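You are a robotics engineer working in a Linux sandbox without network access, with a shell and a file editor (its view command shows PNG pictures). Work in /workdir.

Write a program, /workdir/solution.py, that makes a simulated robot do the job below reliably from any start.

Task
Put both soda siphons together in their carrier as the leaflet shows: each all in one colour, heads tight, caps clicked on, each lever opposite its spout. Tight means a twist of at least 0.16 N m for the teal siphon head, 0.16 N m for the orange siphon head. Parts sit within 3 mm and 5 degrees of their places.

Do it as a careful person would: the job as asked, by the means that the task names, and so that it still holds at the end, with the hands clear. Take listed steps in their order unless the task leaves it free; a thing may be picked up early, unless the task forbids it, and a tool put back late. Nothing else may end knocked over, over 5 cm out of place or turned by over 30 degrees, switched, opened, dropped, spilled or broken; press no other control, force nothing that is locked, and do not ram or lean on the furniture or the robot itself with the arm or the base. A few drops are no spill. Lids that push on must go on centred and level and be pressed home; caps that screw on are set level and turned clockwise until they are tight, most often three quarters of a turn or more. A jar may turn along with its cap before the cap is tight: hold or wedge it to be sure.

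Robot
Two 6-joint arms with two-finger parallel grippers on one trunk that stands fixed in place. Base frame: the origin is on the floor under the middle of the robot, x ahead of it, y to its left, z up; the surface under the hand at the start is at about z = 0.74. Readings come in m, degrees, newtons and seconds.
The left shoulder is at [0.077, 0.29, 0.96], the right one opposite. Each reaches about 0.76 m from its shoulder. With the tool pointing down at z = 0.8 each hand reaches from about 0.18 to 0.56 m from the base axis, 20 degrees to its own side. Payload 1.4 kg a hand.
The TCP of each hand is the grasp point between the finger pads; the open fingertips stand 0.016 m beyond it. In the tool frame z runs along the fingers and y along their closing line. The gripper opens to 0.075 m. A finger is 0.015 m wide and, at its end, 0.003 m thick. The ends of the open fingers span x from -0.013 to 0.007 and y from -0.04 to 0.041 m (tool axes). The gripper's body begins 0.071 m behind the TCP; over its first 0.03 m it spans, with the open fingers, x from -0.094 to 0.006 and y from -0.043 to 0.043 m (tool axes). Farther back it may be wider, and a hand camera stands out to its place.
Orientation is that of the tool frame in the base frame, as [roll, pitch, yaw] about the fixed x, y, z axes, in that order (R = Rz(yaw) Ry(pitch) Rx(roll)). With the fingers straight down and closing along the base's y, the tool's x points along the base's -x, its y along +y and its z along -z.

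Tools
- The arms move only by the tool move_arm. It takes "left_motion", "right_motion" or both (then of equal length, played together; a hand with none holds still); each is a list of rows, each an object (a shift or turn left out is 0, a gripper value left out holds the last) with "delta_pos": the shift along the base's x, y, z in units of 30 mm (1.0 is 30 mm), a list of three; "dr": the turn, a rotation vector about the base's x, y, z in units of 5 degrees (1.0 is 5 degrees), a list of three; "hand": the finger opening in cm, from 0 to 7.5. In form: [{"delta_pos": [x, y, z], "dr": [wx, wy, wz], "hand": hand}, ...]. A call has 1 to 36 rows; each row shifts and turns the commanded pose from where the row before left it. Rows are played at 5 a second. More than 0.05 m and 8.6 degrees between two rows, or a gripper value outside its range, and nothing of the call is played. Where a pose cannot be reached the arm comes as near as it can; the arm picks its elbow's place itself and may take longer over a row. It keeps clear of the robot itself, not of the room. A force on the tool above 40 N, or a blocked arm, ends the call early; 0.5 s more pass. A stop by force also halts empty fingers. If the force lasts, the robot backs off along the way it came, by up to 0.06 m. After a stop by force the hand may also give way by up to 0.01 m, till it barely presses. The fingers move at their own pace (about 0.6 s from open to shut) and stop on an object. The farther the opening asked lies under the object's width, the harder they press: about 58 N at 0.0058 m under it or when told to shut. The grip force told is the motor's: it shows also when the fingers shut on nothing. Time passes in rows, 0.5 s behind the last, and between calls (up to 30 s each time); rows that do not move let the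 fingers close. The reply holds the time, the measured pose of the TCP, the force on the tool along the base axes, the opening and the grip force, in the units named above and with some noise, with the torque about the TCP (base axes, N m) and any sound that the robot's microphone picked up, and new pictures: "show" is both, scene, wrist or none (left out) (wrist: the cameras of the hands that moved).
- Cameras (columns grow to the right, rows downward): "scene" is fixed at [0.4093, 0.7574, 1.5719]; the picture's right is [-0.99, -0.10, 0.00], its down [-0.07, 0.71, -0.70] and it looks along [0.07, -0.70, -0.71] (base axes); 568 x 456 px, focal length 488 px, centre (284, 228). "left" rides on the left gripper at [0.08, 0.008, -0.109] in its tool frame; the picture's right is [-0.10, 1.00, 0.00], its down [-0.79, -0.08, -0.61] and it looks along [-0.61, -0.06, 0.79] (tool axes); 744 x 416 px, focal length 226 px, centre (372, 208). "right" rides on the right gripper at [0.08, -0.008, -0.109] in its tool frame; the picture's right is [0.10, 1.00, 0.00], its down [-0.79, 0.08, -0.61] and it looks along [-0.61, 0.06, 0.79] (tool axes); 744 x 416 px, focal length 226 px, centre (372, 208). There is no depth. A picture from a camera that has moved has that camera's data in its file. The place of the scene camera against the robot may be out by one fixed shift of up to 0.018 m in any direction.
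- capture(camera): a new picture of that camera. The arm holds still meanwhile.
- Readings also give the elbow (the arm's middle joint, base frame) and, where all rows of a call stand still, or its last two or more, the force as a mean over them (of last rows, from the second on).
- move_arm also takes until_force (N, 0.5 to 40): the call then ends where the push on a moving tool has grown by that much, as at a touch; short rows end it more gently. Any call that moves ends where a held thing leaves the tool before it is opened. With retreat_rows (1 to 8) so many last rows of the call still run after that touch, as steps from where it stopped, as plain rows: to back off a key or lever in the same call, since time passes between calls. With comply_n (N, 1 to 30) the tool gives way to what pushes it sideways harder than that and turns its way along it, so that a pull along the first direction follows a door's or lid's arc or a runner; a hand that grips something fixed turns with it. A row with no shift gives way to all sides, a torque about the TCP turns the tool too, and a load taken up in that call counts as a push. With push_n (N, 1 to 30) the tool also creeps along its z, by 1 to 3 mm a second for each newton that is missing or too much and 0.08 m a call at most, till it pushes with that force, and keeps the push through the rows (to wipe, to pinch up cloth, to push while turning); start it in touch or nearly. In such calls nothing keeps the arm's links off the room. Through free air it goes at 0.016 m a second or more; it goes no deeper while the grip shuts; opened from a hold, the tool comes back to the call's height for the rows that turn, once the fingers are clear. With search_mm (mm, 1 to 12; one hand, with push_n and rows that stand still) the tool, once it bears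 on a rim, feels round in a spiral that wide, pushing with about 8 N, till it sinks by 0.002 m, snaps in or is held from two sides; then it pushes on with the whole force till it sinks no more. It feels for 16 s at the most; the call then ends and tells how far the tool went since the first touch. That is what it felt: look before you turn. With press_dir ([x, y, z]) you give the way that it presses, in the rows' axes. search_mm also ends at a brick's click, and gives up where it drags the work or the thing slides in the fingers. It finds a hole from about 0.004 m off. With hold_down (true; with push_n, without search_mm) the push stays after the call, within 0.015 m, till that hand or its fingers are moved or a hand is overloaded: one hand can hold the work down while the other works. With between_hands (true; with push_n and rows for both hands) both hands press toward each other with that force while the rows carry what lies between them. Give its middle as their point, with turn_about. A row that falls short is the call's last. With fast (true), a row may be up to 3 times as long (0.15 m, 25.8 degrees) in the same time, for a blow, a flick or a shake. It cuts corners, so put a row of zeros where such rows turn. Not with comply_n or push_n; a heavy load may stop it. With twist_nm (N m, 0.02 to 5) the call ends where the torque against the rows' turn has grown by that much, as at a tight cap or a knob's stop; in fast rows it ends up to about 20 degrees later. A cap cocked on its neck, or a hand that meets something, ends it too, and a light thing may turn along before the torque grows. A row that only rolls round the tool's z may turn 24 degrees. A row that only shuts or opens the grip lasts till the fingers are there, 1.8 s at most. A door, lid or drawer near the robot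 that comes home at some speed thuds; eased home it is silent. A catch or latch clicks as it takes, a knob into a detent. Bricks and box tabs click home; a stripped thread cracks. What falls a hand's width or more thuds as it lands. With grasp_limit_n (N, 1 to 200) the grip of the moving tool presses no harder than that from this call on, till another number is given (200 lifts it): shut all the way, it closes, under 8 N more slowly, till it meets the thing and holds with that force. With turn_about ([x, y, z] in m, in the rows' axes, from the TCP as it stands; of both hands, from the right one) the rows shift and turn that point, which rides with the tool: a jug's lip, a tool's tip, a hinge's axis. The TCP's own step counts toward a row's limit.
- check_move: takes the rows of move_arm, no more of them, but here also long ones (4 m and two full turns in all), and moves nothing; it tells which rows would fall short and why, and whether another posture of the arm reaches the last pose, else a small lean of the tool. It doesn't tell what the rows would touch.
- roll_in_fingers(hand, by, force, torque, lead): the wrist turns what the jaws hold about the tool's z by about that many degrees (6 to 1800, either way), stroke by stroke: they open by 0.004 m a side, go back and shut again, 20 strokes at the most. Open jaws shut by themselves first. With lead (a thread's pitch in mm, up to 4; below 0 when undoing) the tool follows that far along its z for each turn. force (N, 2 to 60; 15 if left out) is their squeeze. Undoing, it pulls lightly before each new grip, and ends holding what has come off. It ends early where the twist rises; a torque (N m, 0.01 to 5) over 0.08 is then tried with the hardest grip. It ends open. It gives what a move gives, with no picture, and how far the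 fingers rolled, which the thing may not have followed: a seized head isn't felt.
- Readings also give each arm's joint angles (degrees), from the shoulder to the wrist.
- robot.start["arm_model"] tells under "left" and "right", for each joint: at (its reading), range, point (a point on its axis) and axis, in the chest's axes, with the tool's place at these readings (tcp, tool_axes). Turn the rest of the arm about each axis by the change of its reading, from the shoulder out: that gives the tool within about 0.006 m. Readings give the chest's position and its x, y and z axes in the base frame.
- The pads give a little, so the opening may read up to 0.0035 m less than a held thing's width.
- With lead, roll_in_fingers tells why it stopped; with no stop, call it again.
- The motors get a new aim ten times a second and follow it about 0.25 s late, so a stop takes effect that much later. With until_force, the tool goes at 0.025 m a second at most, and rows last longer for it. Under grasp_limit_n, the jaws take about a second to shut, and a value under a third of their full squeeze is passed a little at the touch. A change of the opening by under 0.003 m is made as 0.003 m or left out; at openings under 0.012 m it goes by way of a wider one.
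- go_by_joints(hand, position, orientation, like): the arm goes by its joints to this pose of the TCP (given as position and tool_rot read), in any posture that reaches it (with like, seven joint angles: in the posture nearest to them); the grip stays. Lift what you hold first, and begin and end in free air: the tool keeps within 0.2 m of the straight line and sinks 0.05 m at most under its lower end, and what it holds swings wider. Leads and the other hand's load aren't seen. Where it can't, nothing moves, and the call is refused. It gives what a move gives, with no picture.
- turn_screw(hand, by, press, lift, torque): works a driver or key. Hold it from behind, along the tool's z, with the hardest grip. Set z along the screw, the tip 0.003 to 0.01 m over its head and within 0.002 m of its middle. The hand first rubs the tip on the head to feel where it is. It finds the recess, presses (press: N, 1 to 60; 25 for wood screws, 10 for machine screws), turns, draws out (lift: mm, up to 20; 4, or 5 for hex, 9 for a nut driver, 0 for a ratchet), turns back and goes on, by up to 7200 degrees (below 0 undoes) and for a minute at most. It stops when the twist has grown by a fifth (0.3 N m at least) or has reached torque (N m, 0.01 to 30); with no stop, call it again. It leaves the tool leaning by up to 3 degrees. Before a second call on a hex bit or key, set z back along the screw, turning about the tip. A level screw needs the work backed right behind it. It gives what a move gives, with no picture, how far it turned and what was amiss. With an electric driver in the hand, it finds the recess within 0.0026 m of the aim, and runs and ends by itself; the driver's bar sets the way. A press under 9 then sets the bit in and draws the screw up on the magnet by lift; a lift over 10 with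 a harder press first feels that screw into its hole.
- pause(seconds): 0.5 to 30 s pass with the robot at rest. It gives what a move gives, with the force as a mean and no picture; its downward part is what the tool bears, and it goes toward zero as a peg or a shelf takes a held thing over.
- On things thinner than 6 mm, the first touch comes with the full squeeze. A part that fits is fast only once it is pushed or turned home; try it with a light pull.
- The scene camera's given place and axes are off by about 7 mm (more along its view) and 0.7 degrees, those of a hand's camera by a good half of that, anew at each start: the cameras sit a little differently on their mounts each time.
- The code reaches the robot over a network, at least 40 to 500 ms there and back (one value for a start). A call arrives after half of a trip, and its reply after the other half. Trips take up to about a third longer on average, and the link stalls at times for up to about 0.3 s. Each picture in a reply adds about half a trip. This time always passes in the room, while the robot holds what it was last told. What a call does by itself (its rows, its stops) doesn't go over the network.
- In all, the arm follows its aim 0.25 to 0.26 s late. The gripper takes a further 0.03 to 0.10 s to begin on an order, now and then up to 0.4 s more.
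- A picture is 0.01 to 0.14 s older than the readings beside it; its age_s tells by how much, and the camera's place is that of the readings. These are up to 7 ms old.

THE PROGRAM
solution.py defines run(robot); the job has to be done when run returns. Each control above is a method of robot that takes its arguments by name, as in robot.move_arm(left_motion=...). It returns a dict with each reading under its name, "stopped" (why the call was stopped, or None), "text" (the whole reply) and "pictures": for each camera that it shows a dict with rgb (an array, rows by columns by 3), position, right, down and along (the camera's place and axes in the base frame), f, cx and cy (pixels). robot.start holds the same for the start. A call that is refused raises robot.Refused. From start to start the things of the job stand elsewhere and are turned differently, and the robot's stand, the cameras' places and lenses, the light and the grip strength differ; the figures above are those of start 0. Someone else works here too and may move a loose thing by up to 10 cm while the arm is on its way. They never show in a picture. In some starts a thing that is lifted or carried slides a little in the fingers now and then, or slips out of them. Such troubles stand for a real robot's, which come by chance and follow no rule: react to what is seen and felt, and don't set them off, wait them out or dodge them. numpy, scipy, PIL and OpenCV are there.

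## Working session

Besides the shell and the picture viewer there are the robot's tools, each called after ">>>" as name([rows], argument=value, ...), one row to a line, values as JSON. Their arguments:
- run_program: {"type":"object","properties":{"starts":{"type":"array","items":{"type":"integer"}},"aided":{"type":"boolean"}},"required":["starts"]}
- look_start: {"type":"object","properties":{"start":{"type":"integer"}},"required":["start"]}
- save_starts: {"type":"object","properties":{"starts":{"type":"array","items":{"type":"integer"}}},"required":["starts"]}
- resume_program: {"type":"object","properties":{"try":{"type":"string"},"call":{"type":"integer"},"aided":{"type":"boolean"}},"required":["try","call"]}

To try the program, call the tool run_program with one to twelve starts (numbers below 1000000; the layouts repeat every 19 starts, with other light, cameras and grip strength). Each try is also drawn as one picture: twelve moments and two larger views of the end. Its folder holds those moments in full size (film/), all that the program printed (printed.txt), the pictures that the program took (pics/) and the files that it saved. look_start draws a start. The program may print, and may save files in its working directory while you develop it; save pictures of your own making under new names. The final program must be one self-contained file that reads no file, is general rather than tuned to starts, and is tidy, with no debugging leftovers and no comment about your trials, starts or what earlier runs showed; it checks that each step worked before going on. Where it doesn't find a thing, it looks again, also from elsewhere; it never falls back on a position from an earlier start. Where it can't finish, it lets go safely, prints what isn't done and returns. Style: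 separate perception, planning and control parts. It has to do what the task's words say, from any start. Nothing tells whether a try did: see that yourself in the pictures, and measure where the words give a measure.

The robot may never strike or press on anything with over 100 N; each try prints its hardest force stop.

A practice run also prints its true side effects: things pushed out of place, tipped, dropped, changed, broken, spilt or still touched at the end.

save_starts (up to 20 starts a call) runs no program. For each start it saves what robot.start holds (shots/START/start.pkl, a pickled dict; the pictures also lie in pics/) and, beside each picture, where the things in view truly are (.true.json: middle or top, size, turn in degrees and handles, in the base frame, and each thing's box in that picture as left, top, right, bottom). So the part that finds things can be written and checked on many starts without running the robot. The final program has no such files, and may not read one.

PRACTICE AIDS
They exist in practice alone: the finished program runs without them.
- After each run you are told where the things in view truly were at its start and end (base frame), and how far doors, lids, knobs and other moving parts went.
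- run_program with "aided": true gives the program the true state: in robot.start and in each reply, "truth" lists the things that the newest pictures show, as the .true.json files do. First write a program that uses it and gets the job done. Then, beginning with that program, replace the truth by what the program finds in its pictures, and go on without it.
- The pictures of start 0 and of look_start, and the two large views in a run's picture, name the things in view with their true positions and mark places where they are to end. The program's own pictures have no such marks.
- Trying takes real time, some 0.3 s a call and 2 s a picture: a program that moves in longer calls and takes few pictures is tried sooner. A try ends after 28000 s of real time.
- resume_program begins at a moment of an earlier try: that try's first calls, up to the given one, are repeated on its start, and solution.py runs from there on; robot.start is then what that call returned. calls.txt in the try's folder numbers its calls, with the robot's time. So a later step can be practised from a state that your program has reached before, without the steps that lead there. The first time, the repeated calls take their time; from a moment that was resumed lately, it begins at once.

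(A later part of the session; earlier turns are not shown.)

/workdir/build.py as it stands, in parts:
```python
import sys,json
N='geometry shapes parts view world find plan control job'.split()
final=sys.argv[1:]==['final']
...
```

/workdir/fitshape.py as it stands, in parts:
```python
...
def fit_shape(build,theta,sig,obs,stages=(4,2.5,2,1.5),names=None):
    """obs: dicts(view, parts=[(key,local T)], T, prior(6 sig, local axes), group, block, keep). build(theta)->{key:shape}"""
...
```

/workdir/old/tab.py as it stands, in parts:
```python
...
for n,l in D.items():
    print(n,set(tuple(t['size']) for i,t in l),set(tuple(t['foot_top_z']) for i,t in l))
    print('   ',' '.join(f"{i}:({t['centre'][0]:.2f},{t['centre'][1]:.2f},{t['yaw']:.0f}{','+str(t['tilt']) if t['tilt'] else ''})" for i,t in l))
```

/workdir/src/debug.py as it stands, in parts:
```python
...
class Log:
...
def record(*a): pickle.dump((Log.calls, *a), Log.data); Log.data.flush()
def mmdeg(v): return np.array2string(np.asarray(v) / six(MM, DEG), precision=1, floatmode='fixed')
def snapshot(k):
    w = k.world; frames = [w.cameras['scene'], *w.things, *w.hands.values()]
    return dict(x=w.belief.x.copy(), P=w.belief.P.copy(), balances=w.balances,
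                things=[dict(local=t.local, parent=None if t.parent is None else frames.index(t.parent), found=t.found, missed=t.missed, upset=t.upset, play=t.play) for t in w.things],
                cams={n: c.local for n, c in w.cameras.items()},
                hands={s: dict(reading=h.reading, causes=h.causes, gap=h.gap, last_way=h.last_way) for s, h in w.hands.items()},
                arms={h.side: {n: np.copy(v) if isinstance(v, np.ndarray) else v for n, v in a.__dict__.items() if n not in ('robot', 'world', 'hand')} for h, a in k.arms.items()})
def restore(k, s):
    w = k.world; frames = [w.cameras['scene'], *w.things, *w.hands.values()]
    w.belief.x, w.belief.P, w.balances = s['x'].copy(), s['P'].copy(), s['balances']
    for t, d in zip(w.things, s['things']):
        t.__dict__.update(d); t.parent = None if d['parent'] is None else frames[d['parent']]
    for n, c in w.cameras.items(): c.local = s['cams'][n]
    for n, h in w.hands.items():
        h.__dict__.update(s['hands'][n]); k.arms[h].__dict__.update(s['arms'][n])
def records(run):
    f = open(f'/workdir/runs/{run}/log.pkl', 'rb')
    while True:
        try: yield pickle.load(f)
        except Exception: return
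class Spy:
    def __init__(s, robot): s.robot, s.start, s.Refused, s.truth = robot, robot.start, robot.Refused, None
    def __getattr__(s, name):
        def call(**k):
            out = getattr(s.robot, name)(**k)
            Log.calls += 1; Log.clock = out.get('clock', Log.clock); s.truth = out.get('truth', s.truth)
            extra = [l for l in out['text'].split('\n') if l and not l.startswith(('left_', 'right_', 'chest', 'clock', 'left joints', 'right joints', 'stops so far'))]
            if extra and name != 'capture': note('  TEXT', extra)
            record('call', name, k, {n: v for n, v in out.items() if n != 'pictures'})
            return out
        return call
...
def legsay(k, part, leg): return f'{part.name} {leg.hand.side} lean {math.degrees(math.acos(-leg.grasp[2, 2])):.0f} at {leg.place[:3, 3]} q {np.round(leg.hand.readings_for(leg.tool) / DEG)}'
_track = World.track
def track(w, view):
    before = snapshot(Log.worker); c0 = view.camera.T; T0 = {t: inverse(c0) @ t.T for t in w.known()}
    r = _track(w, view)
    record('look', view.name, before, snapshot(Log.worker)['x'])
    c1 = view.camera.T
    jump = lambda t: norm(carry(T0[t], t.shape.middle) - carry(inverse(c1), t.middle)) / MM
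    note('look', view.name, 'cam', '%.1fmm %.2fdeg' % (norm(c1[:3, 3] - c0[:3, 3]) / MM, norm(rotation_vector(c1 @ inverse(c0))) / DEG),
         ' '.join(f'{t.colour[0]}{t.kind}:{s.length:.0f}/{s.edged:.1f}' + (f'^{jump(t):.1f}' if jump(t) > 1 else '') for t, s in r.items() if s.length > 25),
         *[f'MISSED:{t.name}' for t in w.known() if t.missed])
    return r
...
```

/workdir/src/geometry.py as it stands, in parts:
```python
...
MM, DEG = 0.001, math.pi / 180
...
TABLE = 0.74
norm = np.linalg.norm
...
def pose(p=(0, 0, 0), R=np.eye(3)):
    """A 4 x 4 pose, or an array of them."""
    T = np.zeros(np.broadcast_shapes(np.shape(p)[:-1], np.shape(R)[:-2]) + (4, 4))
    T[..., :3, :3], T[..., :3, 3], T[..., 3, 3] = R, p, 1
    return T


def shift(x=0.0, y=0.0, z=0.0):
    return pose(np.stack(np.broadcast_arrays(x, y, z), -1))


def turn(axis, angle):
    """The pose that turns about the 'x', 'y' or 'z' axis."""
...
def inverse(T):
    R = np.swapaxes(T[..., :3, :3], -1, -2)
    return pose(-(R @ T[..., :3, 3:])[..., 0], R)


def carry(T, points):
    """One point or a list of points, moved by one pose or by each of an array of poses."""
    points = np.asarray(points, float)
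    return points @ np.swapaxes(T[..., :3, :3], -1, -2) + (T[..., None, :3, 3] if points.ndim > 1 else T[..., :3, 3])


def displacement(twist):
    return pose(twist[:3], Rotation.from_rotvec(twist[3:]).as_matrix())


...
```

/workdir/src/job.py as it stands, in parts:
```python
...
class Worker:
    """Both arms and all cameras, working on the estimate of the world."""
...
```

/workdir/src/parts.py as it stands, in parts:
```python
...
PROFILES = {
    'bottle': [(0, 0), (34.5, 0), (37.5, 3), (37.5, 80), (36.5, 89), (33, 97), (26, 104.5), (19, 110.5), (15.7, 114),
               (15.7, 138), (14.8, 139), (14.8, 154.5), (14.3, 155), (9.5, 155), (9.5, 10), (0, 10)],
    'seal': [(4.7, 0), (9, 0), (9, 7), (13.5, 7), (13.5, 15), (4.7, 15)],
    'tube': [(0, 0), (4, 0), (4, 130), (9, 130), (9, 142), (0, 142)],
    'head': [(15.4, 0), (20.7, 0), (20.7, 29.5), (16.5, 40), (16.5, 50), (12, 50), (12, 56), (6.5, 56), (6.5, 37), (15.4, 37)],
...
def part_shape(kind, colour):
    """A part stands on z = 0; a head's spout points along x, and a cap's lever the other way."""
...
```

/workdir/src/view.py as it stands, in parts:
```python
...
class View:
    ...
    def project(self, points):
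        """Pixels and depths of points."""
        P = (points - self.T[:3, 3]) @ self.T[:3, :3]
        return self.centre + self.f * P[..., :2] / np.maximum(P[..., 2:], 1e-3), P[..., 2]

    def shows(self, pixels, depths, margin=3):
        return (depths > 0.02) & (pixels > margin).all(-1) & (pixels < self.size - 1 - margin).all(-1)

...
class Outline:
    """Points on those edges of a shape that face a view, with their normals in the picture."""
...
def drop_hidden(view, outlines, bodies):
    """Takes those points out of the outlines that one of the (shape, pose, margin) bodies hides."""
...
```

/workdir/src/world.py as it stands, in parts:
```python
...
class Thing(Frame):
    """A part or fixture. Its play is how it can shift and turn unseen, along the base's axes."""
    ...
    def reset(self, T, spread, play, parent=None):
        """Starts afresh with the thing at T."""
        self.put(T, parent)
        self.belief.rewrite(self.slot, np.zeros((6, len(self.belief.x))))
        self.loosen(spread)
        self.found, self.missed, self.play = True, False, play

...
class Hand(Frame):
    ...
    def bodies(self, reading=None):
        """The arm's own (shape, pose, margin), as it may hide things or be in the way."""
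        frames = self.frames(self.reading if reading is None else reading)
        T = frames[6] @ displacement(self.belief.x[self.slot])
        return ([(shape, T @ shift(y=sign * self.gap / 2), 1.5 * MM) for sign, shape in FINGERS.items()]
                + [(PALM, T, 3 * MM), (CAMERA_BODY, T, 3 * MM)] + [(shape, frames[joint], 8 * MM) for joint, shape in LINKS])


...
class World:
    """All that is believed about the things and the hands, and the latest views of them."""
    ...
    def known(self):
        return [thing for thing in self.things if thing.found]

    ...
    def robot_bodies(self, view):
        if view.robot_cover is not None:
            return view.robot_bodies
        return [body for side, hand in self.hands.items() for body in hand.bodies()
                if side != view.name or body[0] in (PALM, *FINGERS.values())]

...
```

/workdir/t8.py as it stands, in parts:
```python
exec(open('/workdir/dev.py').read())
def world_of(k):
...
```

```bash
cd /workdir && cut -c1-260 runs/008_start0/log.txt | head -100; ls runs/008_start0/pics | head -80 | tr '\n' ' '; wc -l solution.py
```

```text
   0    0.0 survey 
   0    0.0   look scene cam 0.0mm 0.00deg 
   0    0.0   find wood carrier 0.61 [ 0.58 -0.01  0.74]
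   0    0.0   find teal bottle 0.63 [0.48 0.39 0.74]
   0    0.0   find orange bottle 0.56 [0.59 0.2  0.74]
   0    0.0   find brown stand 0.56 [ 0.5  -0.25  0.74]
   0    0.0   look left cam 30.0mm 3.31deg wcarrier:239/0.7^34.7 tbottle:251/0.9^46.0 obottle:27/1.0^41.7 bstand:225/1.0^30.4 wtube:141/0.8^32.3 wtube:160/0.8^31.5
   0    0.0   look right cam 25.3mm 3.93deg wcarrier:354/0.9^38.9 obottle:245/0.8^34.7 bstand:105/1.0^44.0
   1    4.1   run left 4 rows miss [ 0.   0.  -0.  -0.3  0.2  0.1] [ 1.3 -0.1 -0.3  0.0 -0.3  0.1]
   2    4.1   look left cam 1.7mm 0.06deg wcarrier:334/0.6^2.3 tbottle:373/0.8^2.2 obottle:110/0.7^2.1 bstand:133/1.0^1.9 wtube:117/0.9^1.8
   3    7.1   run left 7 rows miss [ 0.1  0.4  0.5 -0.2 -0.2 -0.2] [-0.9  0.5 -5.8  0.2  0.8 -0.2]
   4    7.1   look left cam 1.3mm 0.25deg wcarrier:640/0.7^1.8 obottle:277/0.7 bstand:327/0.9^2.1 wtube:164/0.8^1.8 wtube:182/0.9^2.0
   5   12.4   run left 19 rows miss [ 0.   0.6 -0.8  0.6  0.  -0.1] [ 1.0  0.8 -0.5 -0.1  0.3 -0.0]
   6   12.4   look left cam 4.7mm 1.78deg wcarrier:314/0.8^16.4 tbottle:259/0.8^10.4 obottle:326/0.7^11.6
   7   15.5   run left 8 rows miss [-0.1 -0.2  0.3  0.6 -0.1  0.1] [-3.2 -2.5 -0.7 -0.4  0.7 -0.1]
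   8   15.5   look left cam 1.3mm 0.07deg wcarrier:547/0.7^1.9 tbottle:139/1.0^1.5 obottle:236/0.8^1.7 bstand:92/0.7^2.0
   8   15.5   park left
   9   19.6     run left 13 rows miss [-0.  -0.3 -0.1  0.4 -0.3  0.3] [-1.2 -1.8  1.0 -0.4 -0.1  0.0]
  10   22.4   run right 8 rows miss [-0.   0.6 -0.4 -0.1  0.4  0.1] [ 2.6  0.1 -1.2  0.4 -0.1  0.1]
  11   22.4   look right cam 7.0mm 0.45deg wcarrier:545/0.7^6.3 obottle:27/0.8^5.6 bstand:235/0.9^7.0 wtube:146/0.9^6.6 wtube:140/0.8^6.9
  12   25.6   run right 8 rows miss [-0.   0.2 -0.2  0.1 -0.3  0. ] [ 0.2 -0.9 -0.6 -0.2  0.2 -0.1]
  13   25.6   look right cam 2.5mm 0.35deg wcarrier:297/0.9^3.9 wtube:165/0.8^3.2 wtube:68/1.0^3.2
  14   30.7   run right 18 rows miss [ 0.1  0.1 -0.1  0.4 -0.2 -0.2] [-1.3  0.1 -0.2 -0.2  0.3 -0.1]
  15   30.7   look right cam 2.3mm 0.36deg wcarrier:653/0.7^4.9 tbottle:194/0.9^6.5 obottle:194/0.7^5.5 bstand:84/1.0^4.2 wtube:188/0.7^3.9
  16   33.6   run right 7 rows miss [ 0.1  0.1  0.3 -0.3  0.  -0.1] [-0.7  0.7 -1.9 -0.1  0.1  0.1]
  17   33.6   look right cam 1.5mm 0.13deg wcarrier:236/0.6^1.7 tbottle:228/0.9^1.8 obottle:46/1.0^1.7 bstand:284/1.0^1.5 wtube:136/0.9^1.5 wtube:162/1.0^1.4
  17   33.6   park right
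  18   41.1     run right 29 rows miss [ 0.1 -0.6  0.4 -0.1 -0.4  0.1] [-1.9 -0.0  0.7 -0.5 -0.2 -0.1]
  19   41.1   look scene cam 1.5mm 0.08deg wcarrier:331/0.9 tbottle:185/0.9 obottle:161/1.0 bstand:140/0.9 wtube:78/1.0 wtube:75/1.0
  19   41.1   find teal head 0.61 [ 0.61 -0.29  0.76]
  19   41.1   find orange head 0.61 [ 0.68 -0.35  0.76]
  19   41.1   find teal cap 0.61 [ 0.65 -0.17  0.74]
  19   41.1   find orange cap 0.36 [ 0.49 -0.35  0.74]
  19   41.1   find red seal 0.72 [0.43 0.03 0.74]
  19   41.1   find red seal 0.60 [0.5  0.29 0.74]
  19   41.1   find brass pin 0.34 [0.47 0.03 0.74]
  19   41.1   find brass pin 0.20 [ 0.56 -0.36  0.74]
  19   41.1 insert STEP teal bottle
  19   41.1   take teal bottle left lean 30 at [0.48 0.39 0.74] q [ 15.  18. 112.  19.   2.   8.]
  20   51.6     run left 15 rows miss [-0.   0.2 -0.3  0.2  0.3 -0.1] [ 0.3  0.7 -0.1  0.2  0.2  0.1]
  21   51.6     look left cam 0.4mm 0.12deg wcarrier:221/0.7 tbottle:283/0.6^1.8 obottle:376/0.7 rseal:99/1.0
  22   53.4     pulse [ 0.   -0.23  0.   -0.39 -1.65 -5.35] -> [ 0.   -0.71  0.01 -0.91 -2.39 -6.41]
  22   53.4     trim 1 calls [ 1.5 -0.4  2.0 -0.1 -0.4 -7.6] -> [-2.3  0.2 -4.0 -1.6  0.7 -1.1] True
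  23   56.0     run left 7 rows miss [-0.2  0.1  0.4 -0.2  0.3  0.1] [-1.1 -1.1 -2.5  0.1  0.3  0.1]
  24   56.0     look left cam 0.8mm 0.11deg wcarrier:335/0.8 tbottle:455/0.6^2.3 obottle:421/0.7 rseal:160/0.9
  25   57.6     pulse [0.25 0.08 0.   0.18 0.83 3.2 ] -> [0.31 0.68 0.02 0.31 1.27 4.11]
  26   58.6     pulse [ 0.   -0.51  0.   -0.12  0.    0.73] -> [ 0.11 -0.46  0.01 -0.04  0.01  0.58]
  26   58.6     trim 2 calls [-1.4  1.5 -0.9 -0.0 -0.2  5.5] -> [ 0.6 -0.9  0.7  1.3 -0.3  0.5] True
  27   60.6     fingers (0, 40) 29.6
  28   63.2     run left 7 rows miss [-0.1  0.6  0.2  0.1  0.1  0. ] [-1.6 -0.7 -5.4 -0.2  0.9  0.0]
  29   63.2     look left cam 0.5mm 0.21deg wcarrier:306/0.7^1.0 tbottle:298/0.6^1.8 obottle:350/0.7 rseal:128/1.0
  31   73.2   run left 36 rows miss [-0.1 -0.1 -0.2  0.2  0.1  0. ] [-0.4 -0.6  1.5  0.0 -0.1 -0.0]
  32   73.2   look left cam 1.1mm 0.20deg wcarrier:495/0.9^1.4 tbottle:324/0.6 bstand:335/0.7^1.8 wtube:258/0.8^1.6 wtube:57/0.8^1.7 thead:153/0.8^2.1 ohead:89/0.9^2.5 tcap:57/1.0^2.0 ocap:44/1.0^2.1 bpin:80/0.8^2.2 MISSED:orange bottle
  32   73.2   watch right
  34   83.6     run right 36 rows miss [-0.1 -0.2  0.2  0.3  0.1  0. ] [-1.0 -1.2  0.1 -0.1  0.2 -0.0]
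  34   83.6   watching True from [-115.34 -201.85   59.43]
  35   85.4   run left 3 rows miss [ 0.  -0.3  1.  -0.5 -0.1  0.1] [-1.8  0.8 -2.8  0.0  0.3  0.1]
  36   85.4   look left cam 0.6mm 0.04deg wcarrier:436/0.8 tcap:57/0.9 MISSED:teal bottle MISSED:orange bottle MISSED:brown stand MISSED:teal head MISSED:orange head
  36   85.4   SETBACK the teal bottle isn't where it was
  36   85.4 Traceback (most recent call last):
  File "solution.py", line 1920, in run
    else: _main(robot)
          ~~~~~^^^^^^^
  File "solution.py", line 1813, in run
    assembler.insert(joint)
    ~~~~~~~~~~~~~~~~^^^^^^^
  File "solution.py", line 1862, in g
    try: r = f(*a, **k)
             ~^^^^^^^^^
  File "solution.py", line 1796, in insert
    self.look_at_joint(hand, joint, watched)
    ~~~~~~~~~~~~~~~~~~^^^^^^^^^^^^^^^^^^^^^^
  File "solution.py", line 1862, in g
    try: r = f(*a, **k)
             ~^^^^^^^^^
  File "solution.py", line 1754, in look_at_joint
    self.check_sight(hand, joint.part, joint.base)
    ~~~~~~~~~~~~~~~~^^^^^^^^^^^^^^^^^^^^^^^^^^^^^^
  File "solution.py", line 1647, in check_sight
    raise Setback(f"the {thing.name} isn't where it was")
<run_path>.Setback: the teal bottle isn't where it was

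000_left.json 000_left.png 000_right.json 000_right.png 000_scene.json 000_scene.png 002_left.json 002_left.png 005_left.json 005_left.png 008_left.json 008_left.png 010_left.json 010_left.png 014_right.json 014_right.png 017_right.json 017_right.png 020_right.json 020_right.png 022_right.json 022_right.png 025_scene.json 025_scene.png 028_left.json 028_left.png 031_left.json 031_left.png 038_left.json 038_left.png 042_left.json 042_left.png 047_left.json 047_left.png 1924 solution.py
```

```bash
cd /workdir && cat > dev.py <<'EOF'
import pickle,sys,json,os,time,glob
for _n in 'geometry shapes parts view world find plan control job'.split():
    exec(compile(open(f'/workdir/src/{_n}.py').read(),f'/workdir/src/{_n}.py','exec'))
_s=open('/workdir/src/debug.py').read()
exec(_s[_s.index('def mmdeg'):_s.index('class Spy')])
from PIL import Image,ImageDraw
np.set_printoptions(precision=2,suppress=True,linewidth=170)
def draw(view,items,sc=2,crop=None,rot=True,block=(),label=None,count=400):
    im=Image.fromarray(np.clip(view.rgb,0,255).astype(np.uint8))
    l,t,r,b=[int(v) for v in (crop if crop is not None else (0,0,*view.size))]
    im=im.crop((l,t,r,b)).resize((int((r-l)*sc),int((b-t)*sc)),Image.BICUBIC);d=ImageDraw.Draw(im)
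    os_=[Outline(view,s,T,count=count) for s,T in items]
    if os_: drop_hidden(view,os_,[(s,T,0) for s,T in list(items)+list(block)])
    for o in os_:
        for u,rim in zip(o.pixels,o.rim):
            x,y=(u+0.5-[l,t])*sc
            d.rectangle((x-.5,y-.5,x+.5,y+.5),fill=(0,255,0) if rim else (0,120,255))
    im=im.rotate(180) if rot else im
    if label is not None: ImageDraw.Draw(im).text((3,3),str(label),fill=(255,255,0))
    return im
def grid(ims,cols,fn='/workdir/v/a.png'):
    w=max(i.width for i in ims);h=max(i.height for i in ims)
    M=Image.new('RGB',(w*cols,h*((len(ims)+cols-1)//cols)))
    for k,i in enumerate(ims): M.paste(i,(k%cols*w,k//cols*h))
    M.save(fn)
def around(view,X,r):
    u,z=view.project(np.array(X));k=r*view.f/z
    return (u[0]-k,u[1]-k,u[0]+k,u[1]+k),k
def loadpic(png):
    j=json.load(open(png[:-4]+'.json'));j['rgb']=np.array(Image.open(png).convert('RGB'));return j
def truth_poses(tr):
    out=[]
    for t in tr:
        n=t['name'].split();kind=n[-1];col=n[0] if n[0] in('teal','orange') else None
        c=np.array(t['centre']);yaw=t['yaw']*DEG
        if kind=='leaflet': T=pose([c[0],c[1],TABLE])@turn('z',yaw+math.pi/2)@shift(x=-0.0965)
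        elif kind=='carrier': T=pose([c[0],c[1],TABLE])@turn('z',yaw+math.pi/2)
        elif kind=='cap': T=pose([c[0],c[1],TABLE])@turn('z',yaw-math.pi/2)@shift(x=0.015)
        elif kind=='head': T=pose(c)@turn('z',yaw-math.pi/2)@turn('y',math.pi/2)@turn('z',70*DEG)@shift(-0.0155,0,-0.028)
        else: T=pose([c[0],c[1],t['foot_top_z'][0]])@turn('z',yaw)
        out.append((kind,col,T))
    return out
def seed(w,tr,sig=1.0):
    for kind,col,T in truth_poses(tr):
        t=next(t for t in w.things if t.kind==kind and not t.found and col in(None,t.colour))
        t.reset(T,Thing.SLIDES*sig*(6 if kind in('head','cap') else 1),Thing.SLIDES)
def show(w,v,sc=1,crop=None,label=None,marks=True):
    v.T=v.camera.T
    return draw(v,[(t.shape,t.T) for t in w.known()] if marks else [],sc,crop,v.name!='scene',[(s,T) for s,T,m in w.robot_bodies(v)],label)
def zoom(w,v,X,r,size=400,label=None,marks=True):
    v.T=v.camera.T;c,k=around(v,X,r);c=[int(x) for x in c];c[2]=c[0]+int(2*k);c[3]=c[1]+int(2*k)
    return show(w,v,size/int(2*k),c,label,marks)
class Stub:
    Refused=ValueError
    def __init__(s,start): s.start=start
class Run:
    """looks: call -> (name, snapshot before, x after, file)"""
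    def __init__(s,run):
        run=sorted(glob.glob(f'/workdir/runs/{run}*'))[0].split('/')[-1]
        s.name=run;s.R=list(records(run));s.k=Worker(Stub(s.R[0][2]));s.w=s.k.world
        s.looks=[r for r in s.R if r[1]=='look']
        s.calls={r[0]:r for r in s.R if r[1]=='call'}
    def at(s,call,after=True,name=None):
        r=[r for r in s.looks if r[0]<=call and name in(None,r[2])][-1]
        restore(s.k,r[3])
        if after: s.w.belief.x=r[4].copy()
        p=dict(r[5]);p['rgb']=cv2.imdecode(p['rgb'],1)
        v=s.w.view_of(r[2],p);v.call=r[0];return v
    def thing(s,name,i=0): return [t for t in s.w.things if name in t.name][i]
EOF
python3 - <<'EOF'
import os
os.chdir('/workdir')
def sub(fn,a,b,cnt=1):
    s=open(fn).read()
    assert a in s,(fn,a)
    open(fn,'w').write(s.replace(a,b,cnt))
sub('src/debug.py',"record('look', view.name, before, snapshot(Log.worker)['x'])","before['P'] = before['P'][:-72, :-72] if 0 else before['P']\n    record('look', view.name, before, w.belief.x.copy(), {**view.picture, 'rgb': cv2.imencode('.png', view.picture['rgb'])[1]})")
sub('src/debug.py',"_track = World.track","""_view_of = World.view_of
def view_of(w, name, picture):
    v = _view_of(w, name, picture); v.picture = picture; return v
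World.view_of = view_of
_track = World.track""")
EOF
cat > fixlog.py <<'EOF'
exec(open('/workdir/dev.py').read())
run='008_start0';R=list(records(run));F=sorted(glob.glob(f'runs/{run}/pics/*.png'));F=[F[2],F[0],F[1]]+F[3:]
out=open(f'runs/{run}/log.pkl','wb');i=0
for r in R:
    if r[1]=='look':
        p=loadpic(F[i]);i+=1;p['rgb']=cv2.imencode('.png',p['rgb'])[1];r=(*r[:5],p)
    pickle.dump(r,out)
EOF
python3 fixlog.py; rm fixlog.py; cat > v.py <<'EOF'
"""v.py run scale cols call[b] ...   whole pictures;  v.py run z:thing[:i]:radius_mm[:dz] cols call..  zoom"""
exec(open('/workdir/dev.py').read())
r=Run(sys.argv[1]);ims=[]
for c in sys.argv[4:]:
    v=r.at(int(c.rstrip('bn')),'b' not in c);m='n' not in c
    if sys.argv[2][0]=='z':
        _,name,i,rad,dz,size=(sys.argv[2].split(':')+['0','400'][len(sys.argv[2].split(':'))-4:])
        t=r.thing(name.replace('_',' '),int(i));ims.append(zoom(r.w,v,carry(t.T,t.shape.middle*[0,0,1]+[0,0,float(dz)*MM]),float(rad)*MM,int(size),f'{v.call} {v.name}',m))
    else: ims.append(show(r.w,v,float(sys.argv[2]),None,f'{v.call} {v.name}',m))
grid(ims,int(sys.argv[3]))
EOF
python3 v.py 008 1.3 2 24 29 32 36
```

```text
(no output)
```

View /workdir/v/a.png

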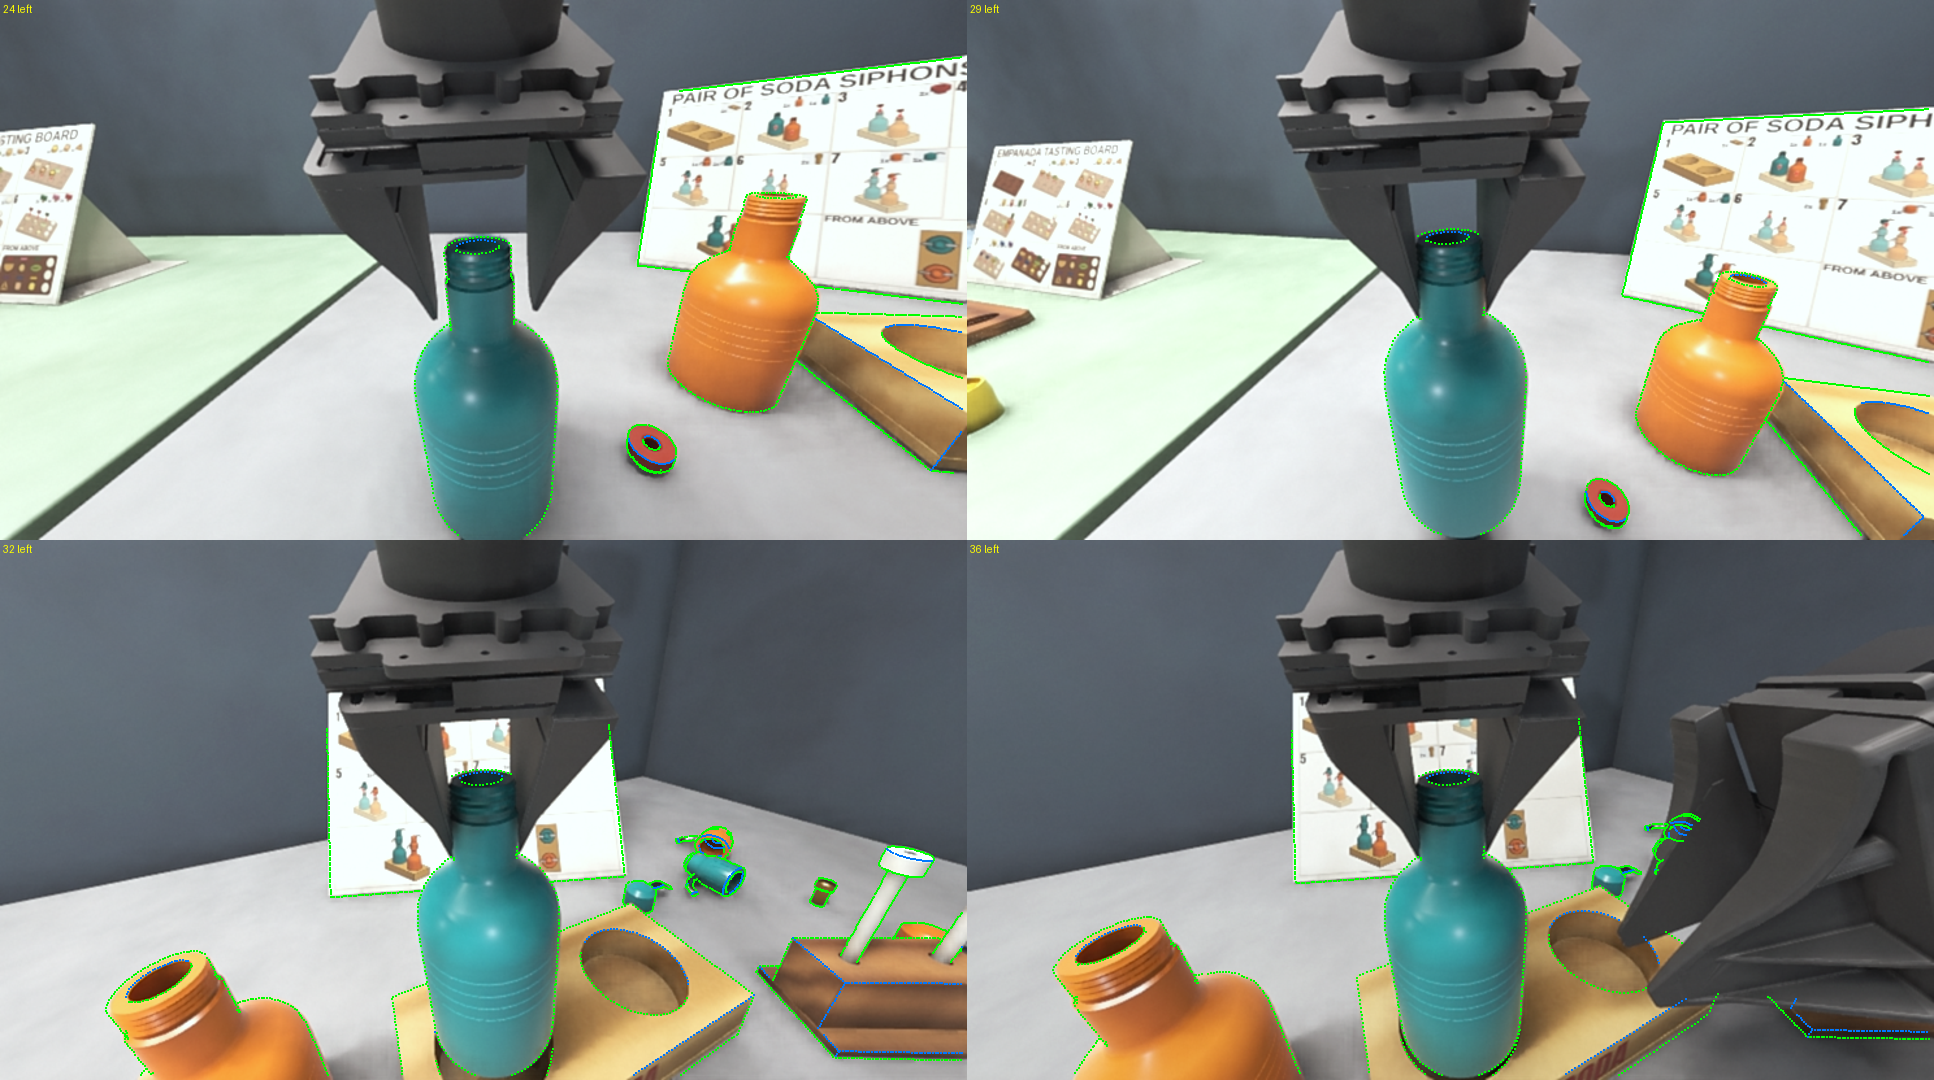

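```bash
cd /workdir && cat > t9.py <<'EOF'
exec(open('/workdir/dev.py').read())
r=Run('008');w=r.w
v=r.at(36);v.T=v.camera.T
B=[(s,T) for s,T,m in w.hands['right'].bodies()]
ims=[draw(v,B,3,(0,50,250,330))]
ims.append(zoom(w,v,carry(w.bottles[1].T,[0,0,.135]),.032,750))
v=r.at(24);ims.append(zoom(w,v,carry(w.bottles[0].T,[0,0,.125]),.04,750))
grid(ims,3)
EOF
python3 t9.py; cat fitshape.py t5.py
```

```text
exec(open('/workdir/dev.py').read())
from scipy.spatial import cKDTree
def fit_shape(build,theta,sig,obs,stages=(4,2.5,2,1.5),names=None):
    """obs: dicts(view, parts=[(key,local T)], T, prior(6 sig, local axes), group, block, keep). build(theta)->{key:shape}"""
    theta=np.array(theta,float);t0=theta.copy();n=len(theta)
    groups=sorted({o['group'] for o in obs});G={g:np.zeros(6) for g in groups}
    for si,reach in enumerate(stages):
        S=build(theta);SP=[build(theta+np.eye(n)[k]*0.3) for k in range(n)] if si>0 else []
        rows=[]
        for o in obs:
            v=o['view'];B=o['T']@displacement(G[o['group']])
            items=[(S[k],B@L) for k,L in o['parts']]
            ols=[Outline(v,s,T,260) for s,T in items]
            drop_hidden(v,ols,[(s,T,0) for s,T in items]+o.get('block',[]))
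            for (k,L),(s,T),ol in zip(o['parts'],items,ols):
                if 'keep' in o: ol.keep(o['keep'](ol))
                if len(ol)<4: continue
                off,w=(ol.seek_colour if reach>5 else ol.seek_edge)(v,np.full(len(ol),reach))
                _,A=ol.slopes(v,T);D=np.zeros((len(ol),n))
                for j,sp in enumerate(SP):
                    o2=Outline(v,sp[k],T,900)
                    d,i=cKDTree(np.c_[o2.local*1000,o2.normals*3]).query(np.c_[ol.local*1000,ol.normals*3])
                    D[:,j]=((o2.pixels[i]-ol.pixels)*o2.normals[i]).sum(1)/0.3*(d<2.5)
                D[abs(D)<0.03]=0;D=D.clip(-6,6)
                rows.append((groups.index(o['group']),A@adjoint(B),D,off,w,o['prior']))
        N=n+6*len(groups);x=np.zeros(N)
        for it in range(5):
            H=np.zeros((N,N));g=np.zeros(N);H[range(n),range(n)]=1/np.array(sig)**2;g[:n]=(t0-theta)/np.array(sig)**2;done=set();res=[]
            for gi,A,D,off,w,pr in rows:
                idx=np.r_[0:n,n+6*gi:n+6*gi+6];M=np.c_[D,A];r=off-M@x[idx];ww=w/(1+(r/(reach/3))**2)**2/0.6**2
                H[np.ix_(idx,idx)]+=M.T@(M*ww[:,None]);g[idx]+=M.T@(ww*off);res.append(r[w>0])
                if gi not in done:
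                    done.add(gi);k=idx[n:];H[k,k]+=1/np.array(pr)**2;g[k]-=G[groups[gi]]/np.array(pr)**2
            x=np.linalg.solve(H+np.eye(N)*1e-9,g)
        theta+=x[:n]
        for gi,gg in enumerate(groups): G[gg]+=x[n+6*gi:n+6*gi+6]
        print('reach',reach,'res',np.median(abs(np.concatenate(res))).round(3),theta)
    print('sd',np.sqrt(np.diag(np.linalg.inv(H+np.eye(N)*1e-9))[:n]))
    return theta,G
def toolT(o,s): return pose(o[s+'_position'],Rotation.from_euler('xyz',o[s+'_tool_rot'],degrees=True).as_matrix())
exec(open('/workdir/fitshape.py').read())
V=pickle.load(open('views0.pkl','rb'))
TP=truth_poses(json.load(open('shots/0/pics/000_scene.true.json'))['things'])
S0={(k,c):part_shape(k,c or {'carrier':'wood','stand':'brown','seal':'red','pin':'brass','tube':'white'}[k]) for k,c,T in TP}
views=[]
for run,n,p,T,bal,F in V:
    if n=='scene':continue
    v=View(p,bal);v.T=T;views.append((run,v,[(FINGERS[1],F[0],0.002),(FINGERS[-1],F[1],0.002),(PALM,F[2],0.003)]))
def gather(kind):
    obs=[]
    for run,v,bl in views:
        for k,c,T in TP:
            if k!=kind:continue
            u,z=v.project(T[:3,3])
            if v.shows(u,z,15) and z<0.3:
                o=Outline(v,S0[k,c],T);n0=len(o);B=bl+[(S0[a,b],U,0.001) for a,b,U in TP if U is not T];drop_hidden(v,[o],B)
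                if len(o)>0.5*n0: obs.append(dict(view=v,T=T,parts=[(c,np.eye(4))],prior=[3e-3]*3+[4*DEG]*3,group=(c,run,len(obs)),block=B,z=z))
    return obs
if sys.argv[1]=='head':
    obs=gather('head');print(len(obs))
    def build(t):
        global SPOUT
        PROFILES['head']=[(t[0],0),(t[1],0),(t[1],t[2]),(t[3],t[4]),(t[3],t[5]),(t[6],t[5]),(t[6],56),(6.5,56),(6.5,37),(t[0],37)]
        SPOUT=[(17,0,t[7]),(t[8],0,t[7]),(t[9],0,t[10]),(t[11],0,t[12])]
        return {c:part_shape('head',c) for c in('teal','orange')}
    th,G=fit_shape(build,[15.5,21,31,17,36,46,13,33,33,43,27,49,16],[1,.3,3,2,3,3,2,3,3,3,3,2,3],obs,(10,6,4,3,2.5,2,2,1.5))
else:
    obs=gather('cap');print(len(obs))
    def build(t):
        global LEVER
        PROFILES['cap']=[(13.5,0),(t[0],0),(t[0],t[1]),(t[2],t[3]),(0,t[3]),(0,20),(13.5,20)]
        LEVER=[(-13,t[4]),(t[5],t[6]),(t[7],t[8])]
        return {c:part_shape('cap',c) for c in('teal','orange')}
    for o in obs:o['prior']=[3e-3,3e-3,.5e-3,.2*DEG,.2*DEG,4*DEG]
    th,G=fit_shape(build,[17,22,13,27.5,22,-30,22,-47,15],[.3,3,2,.5,3,4,3,1,4],obs,(10,6,4,3,2.5,2,2,1.5))
S=build(th);obs.sort(key=lambda o:o['z']);ims=[]
print(np.median(list(G.values()),0)*np.r_[[1000]*3,[1/DEG]*3])
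for o in obs[:12]:
    T=o['T']@displacement(G[o['group']]);s=S[o['parts'][0][0]];c,k=around(o['view'],carry(T,s.middle),0.055)
    ims.append(draw(o['view'],[(s,T)],200/k,c))
grid(ims,4,f'v/{sys.argv[1]}.png')
```

View /workdir/v/a.png

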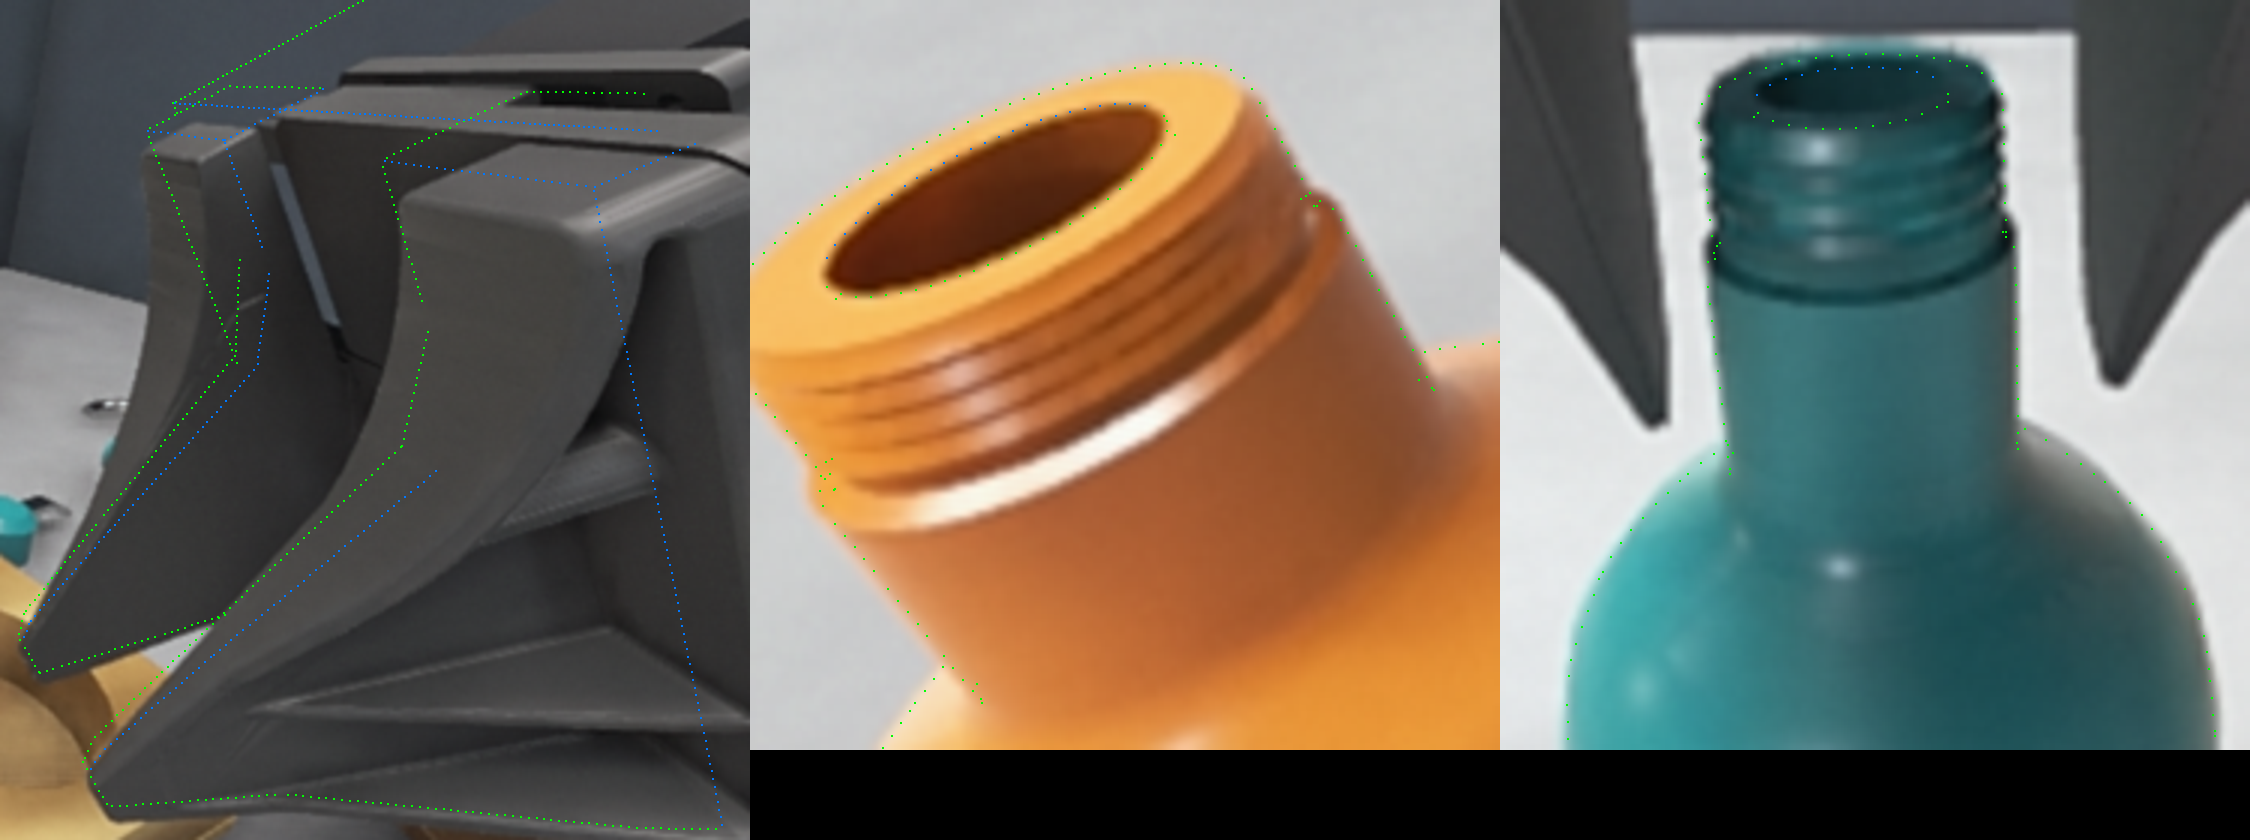

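```bash
cd /workdir && cat > refit.py <<'EOF'
exec(open('/workdir/fitshape.py').read())
def gather(runs,kind,zmax=0.3,most=60,want=lambda t,r:True):
    obs=[]
    for run in runs:
        r=Run(run);w=r.w;last={}
        for L in r.looks:
            if L[2]=='scene': continue
            v=r.at(L[0],name=L[2]);v.T=v.camera.T
            for t in w.known():
                if t.kind!=kind or not want(t,r): continue
                u,z=v.project(t.middle);rel=inverse(v.T)@t.T
                if not(v.shows(u,z,5) and z<zmax) or (t,L[2]) in last and norm(last[t,L[2]]-rel[:3,3])<0.01: continue
                last[t,L[2]]=rel[:3,3]
                B=[(o.shape,o.T,MM) for o in w.known() if o is not t]+w.robot_bodies(v)
                o=Outline(v,t.shape,t.T);n0=len(o);drop_hidden(v,[o],B)
                if len(o)>0.4*n0: obs.append(dict(view=v,T=t.T,parts=[(t.colour,np.eye(4))],prior=[1e-3]*3+[1*DEG]*3,group=len(obs),block=B,z=z))
    obs.sort(key=lambda o:o['z']);print(len(obs),'obs');return obs[:most]
def finish(build,th,G,obs,rad,dz=0,n=8):
    S=build(th);ims=[]
    for o in obs[::max(1,len(obs)//(2*n))][:n]:
        T=o['T']@displacement(G[o['group']]);s=S[o['parts'][0][0]];c,k=around(o['view'],carry(T,s.middle*[0,0,1]+[0,0,dz]),rad)
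        ims.append(draw(o['view'],[(s,T)],240/k,c,block=[b[:2] for b in o['block']]))
    grid(ims,4)
EOF
cat > t10.py <<'EOF'
exec(open('/workdir/refit.py').read())
obs=gather(['008'],'bottle',0.36)
def build(t):
    PROFILES['bottle']=[(0,0),(t[0],0),(t[1],3),(t[1],78),(t[2],87),(t[3],95),(t[4],102),(t[5],108),(t[6],t[7]),(t[6],t[8]),(t[9],t[8]+.5),(t[9],t[10]),(t[11],155),(t[12],155),(t[12],10),(0,10)]
    return {c:part_shape('bottle',c) for c in('teal','orange')}
th,G=fit_shape(build,[34.5,37.5,36.8,34,28.5,22,15.8,114,138,14.7,154,14,9.5],[2,.2,1,2,2,2,.5,2,2,.5,1,.5,.5],obs,(3,2.5,2,2,1.5))
finish(build,th,G,obs,0.06,0.035)
EOF
python3 t10.py
```

```text
13 obs
reach 3 res 0.274 [ 34.5  37.5  36.8  34.   28.5  22.   15.8 114.  138.   14.7 154.   14.    9.5]
reach 2.5 res 0.199 [ 35.24  37.83  36.95  33.95  28.59  21.08  15.79 114.06 138.3   14.74 153.73  13.91   9.23]
reach 2 res 0.177 [ 35.21  37.87  36.99  33.92  28.57  20.66  15.8  113.98 138.25  14.71 153.6   13.85   9.2 ]
reach 2 res 0.181 [ 35.2   37.86  36.99  33.96  28.56  20.78  15.81 114.3  138.25  14.71 153.4   13.83   9.19]
reach 1.5 res 0.184 [ 35.17  37.85  36.97  33.93  28.53  20.59  15.79 114.33 138.3   14.67 153.41  14.01   9.19]
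sd [0.2  0.05 0.08 0.1  0.14 0.15 0.04 0.16 0.1  0.05 0.1  0.08 0.07]
```

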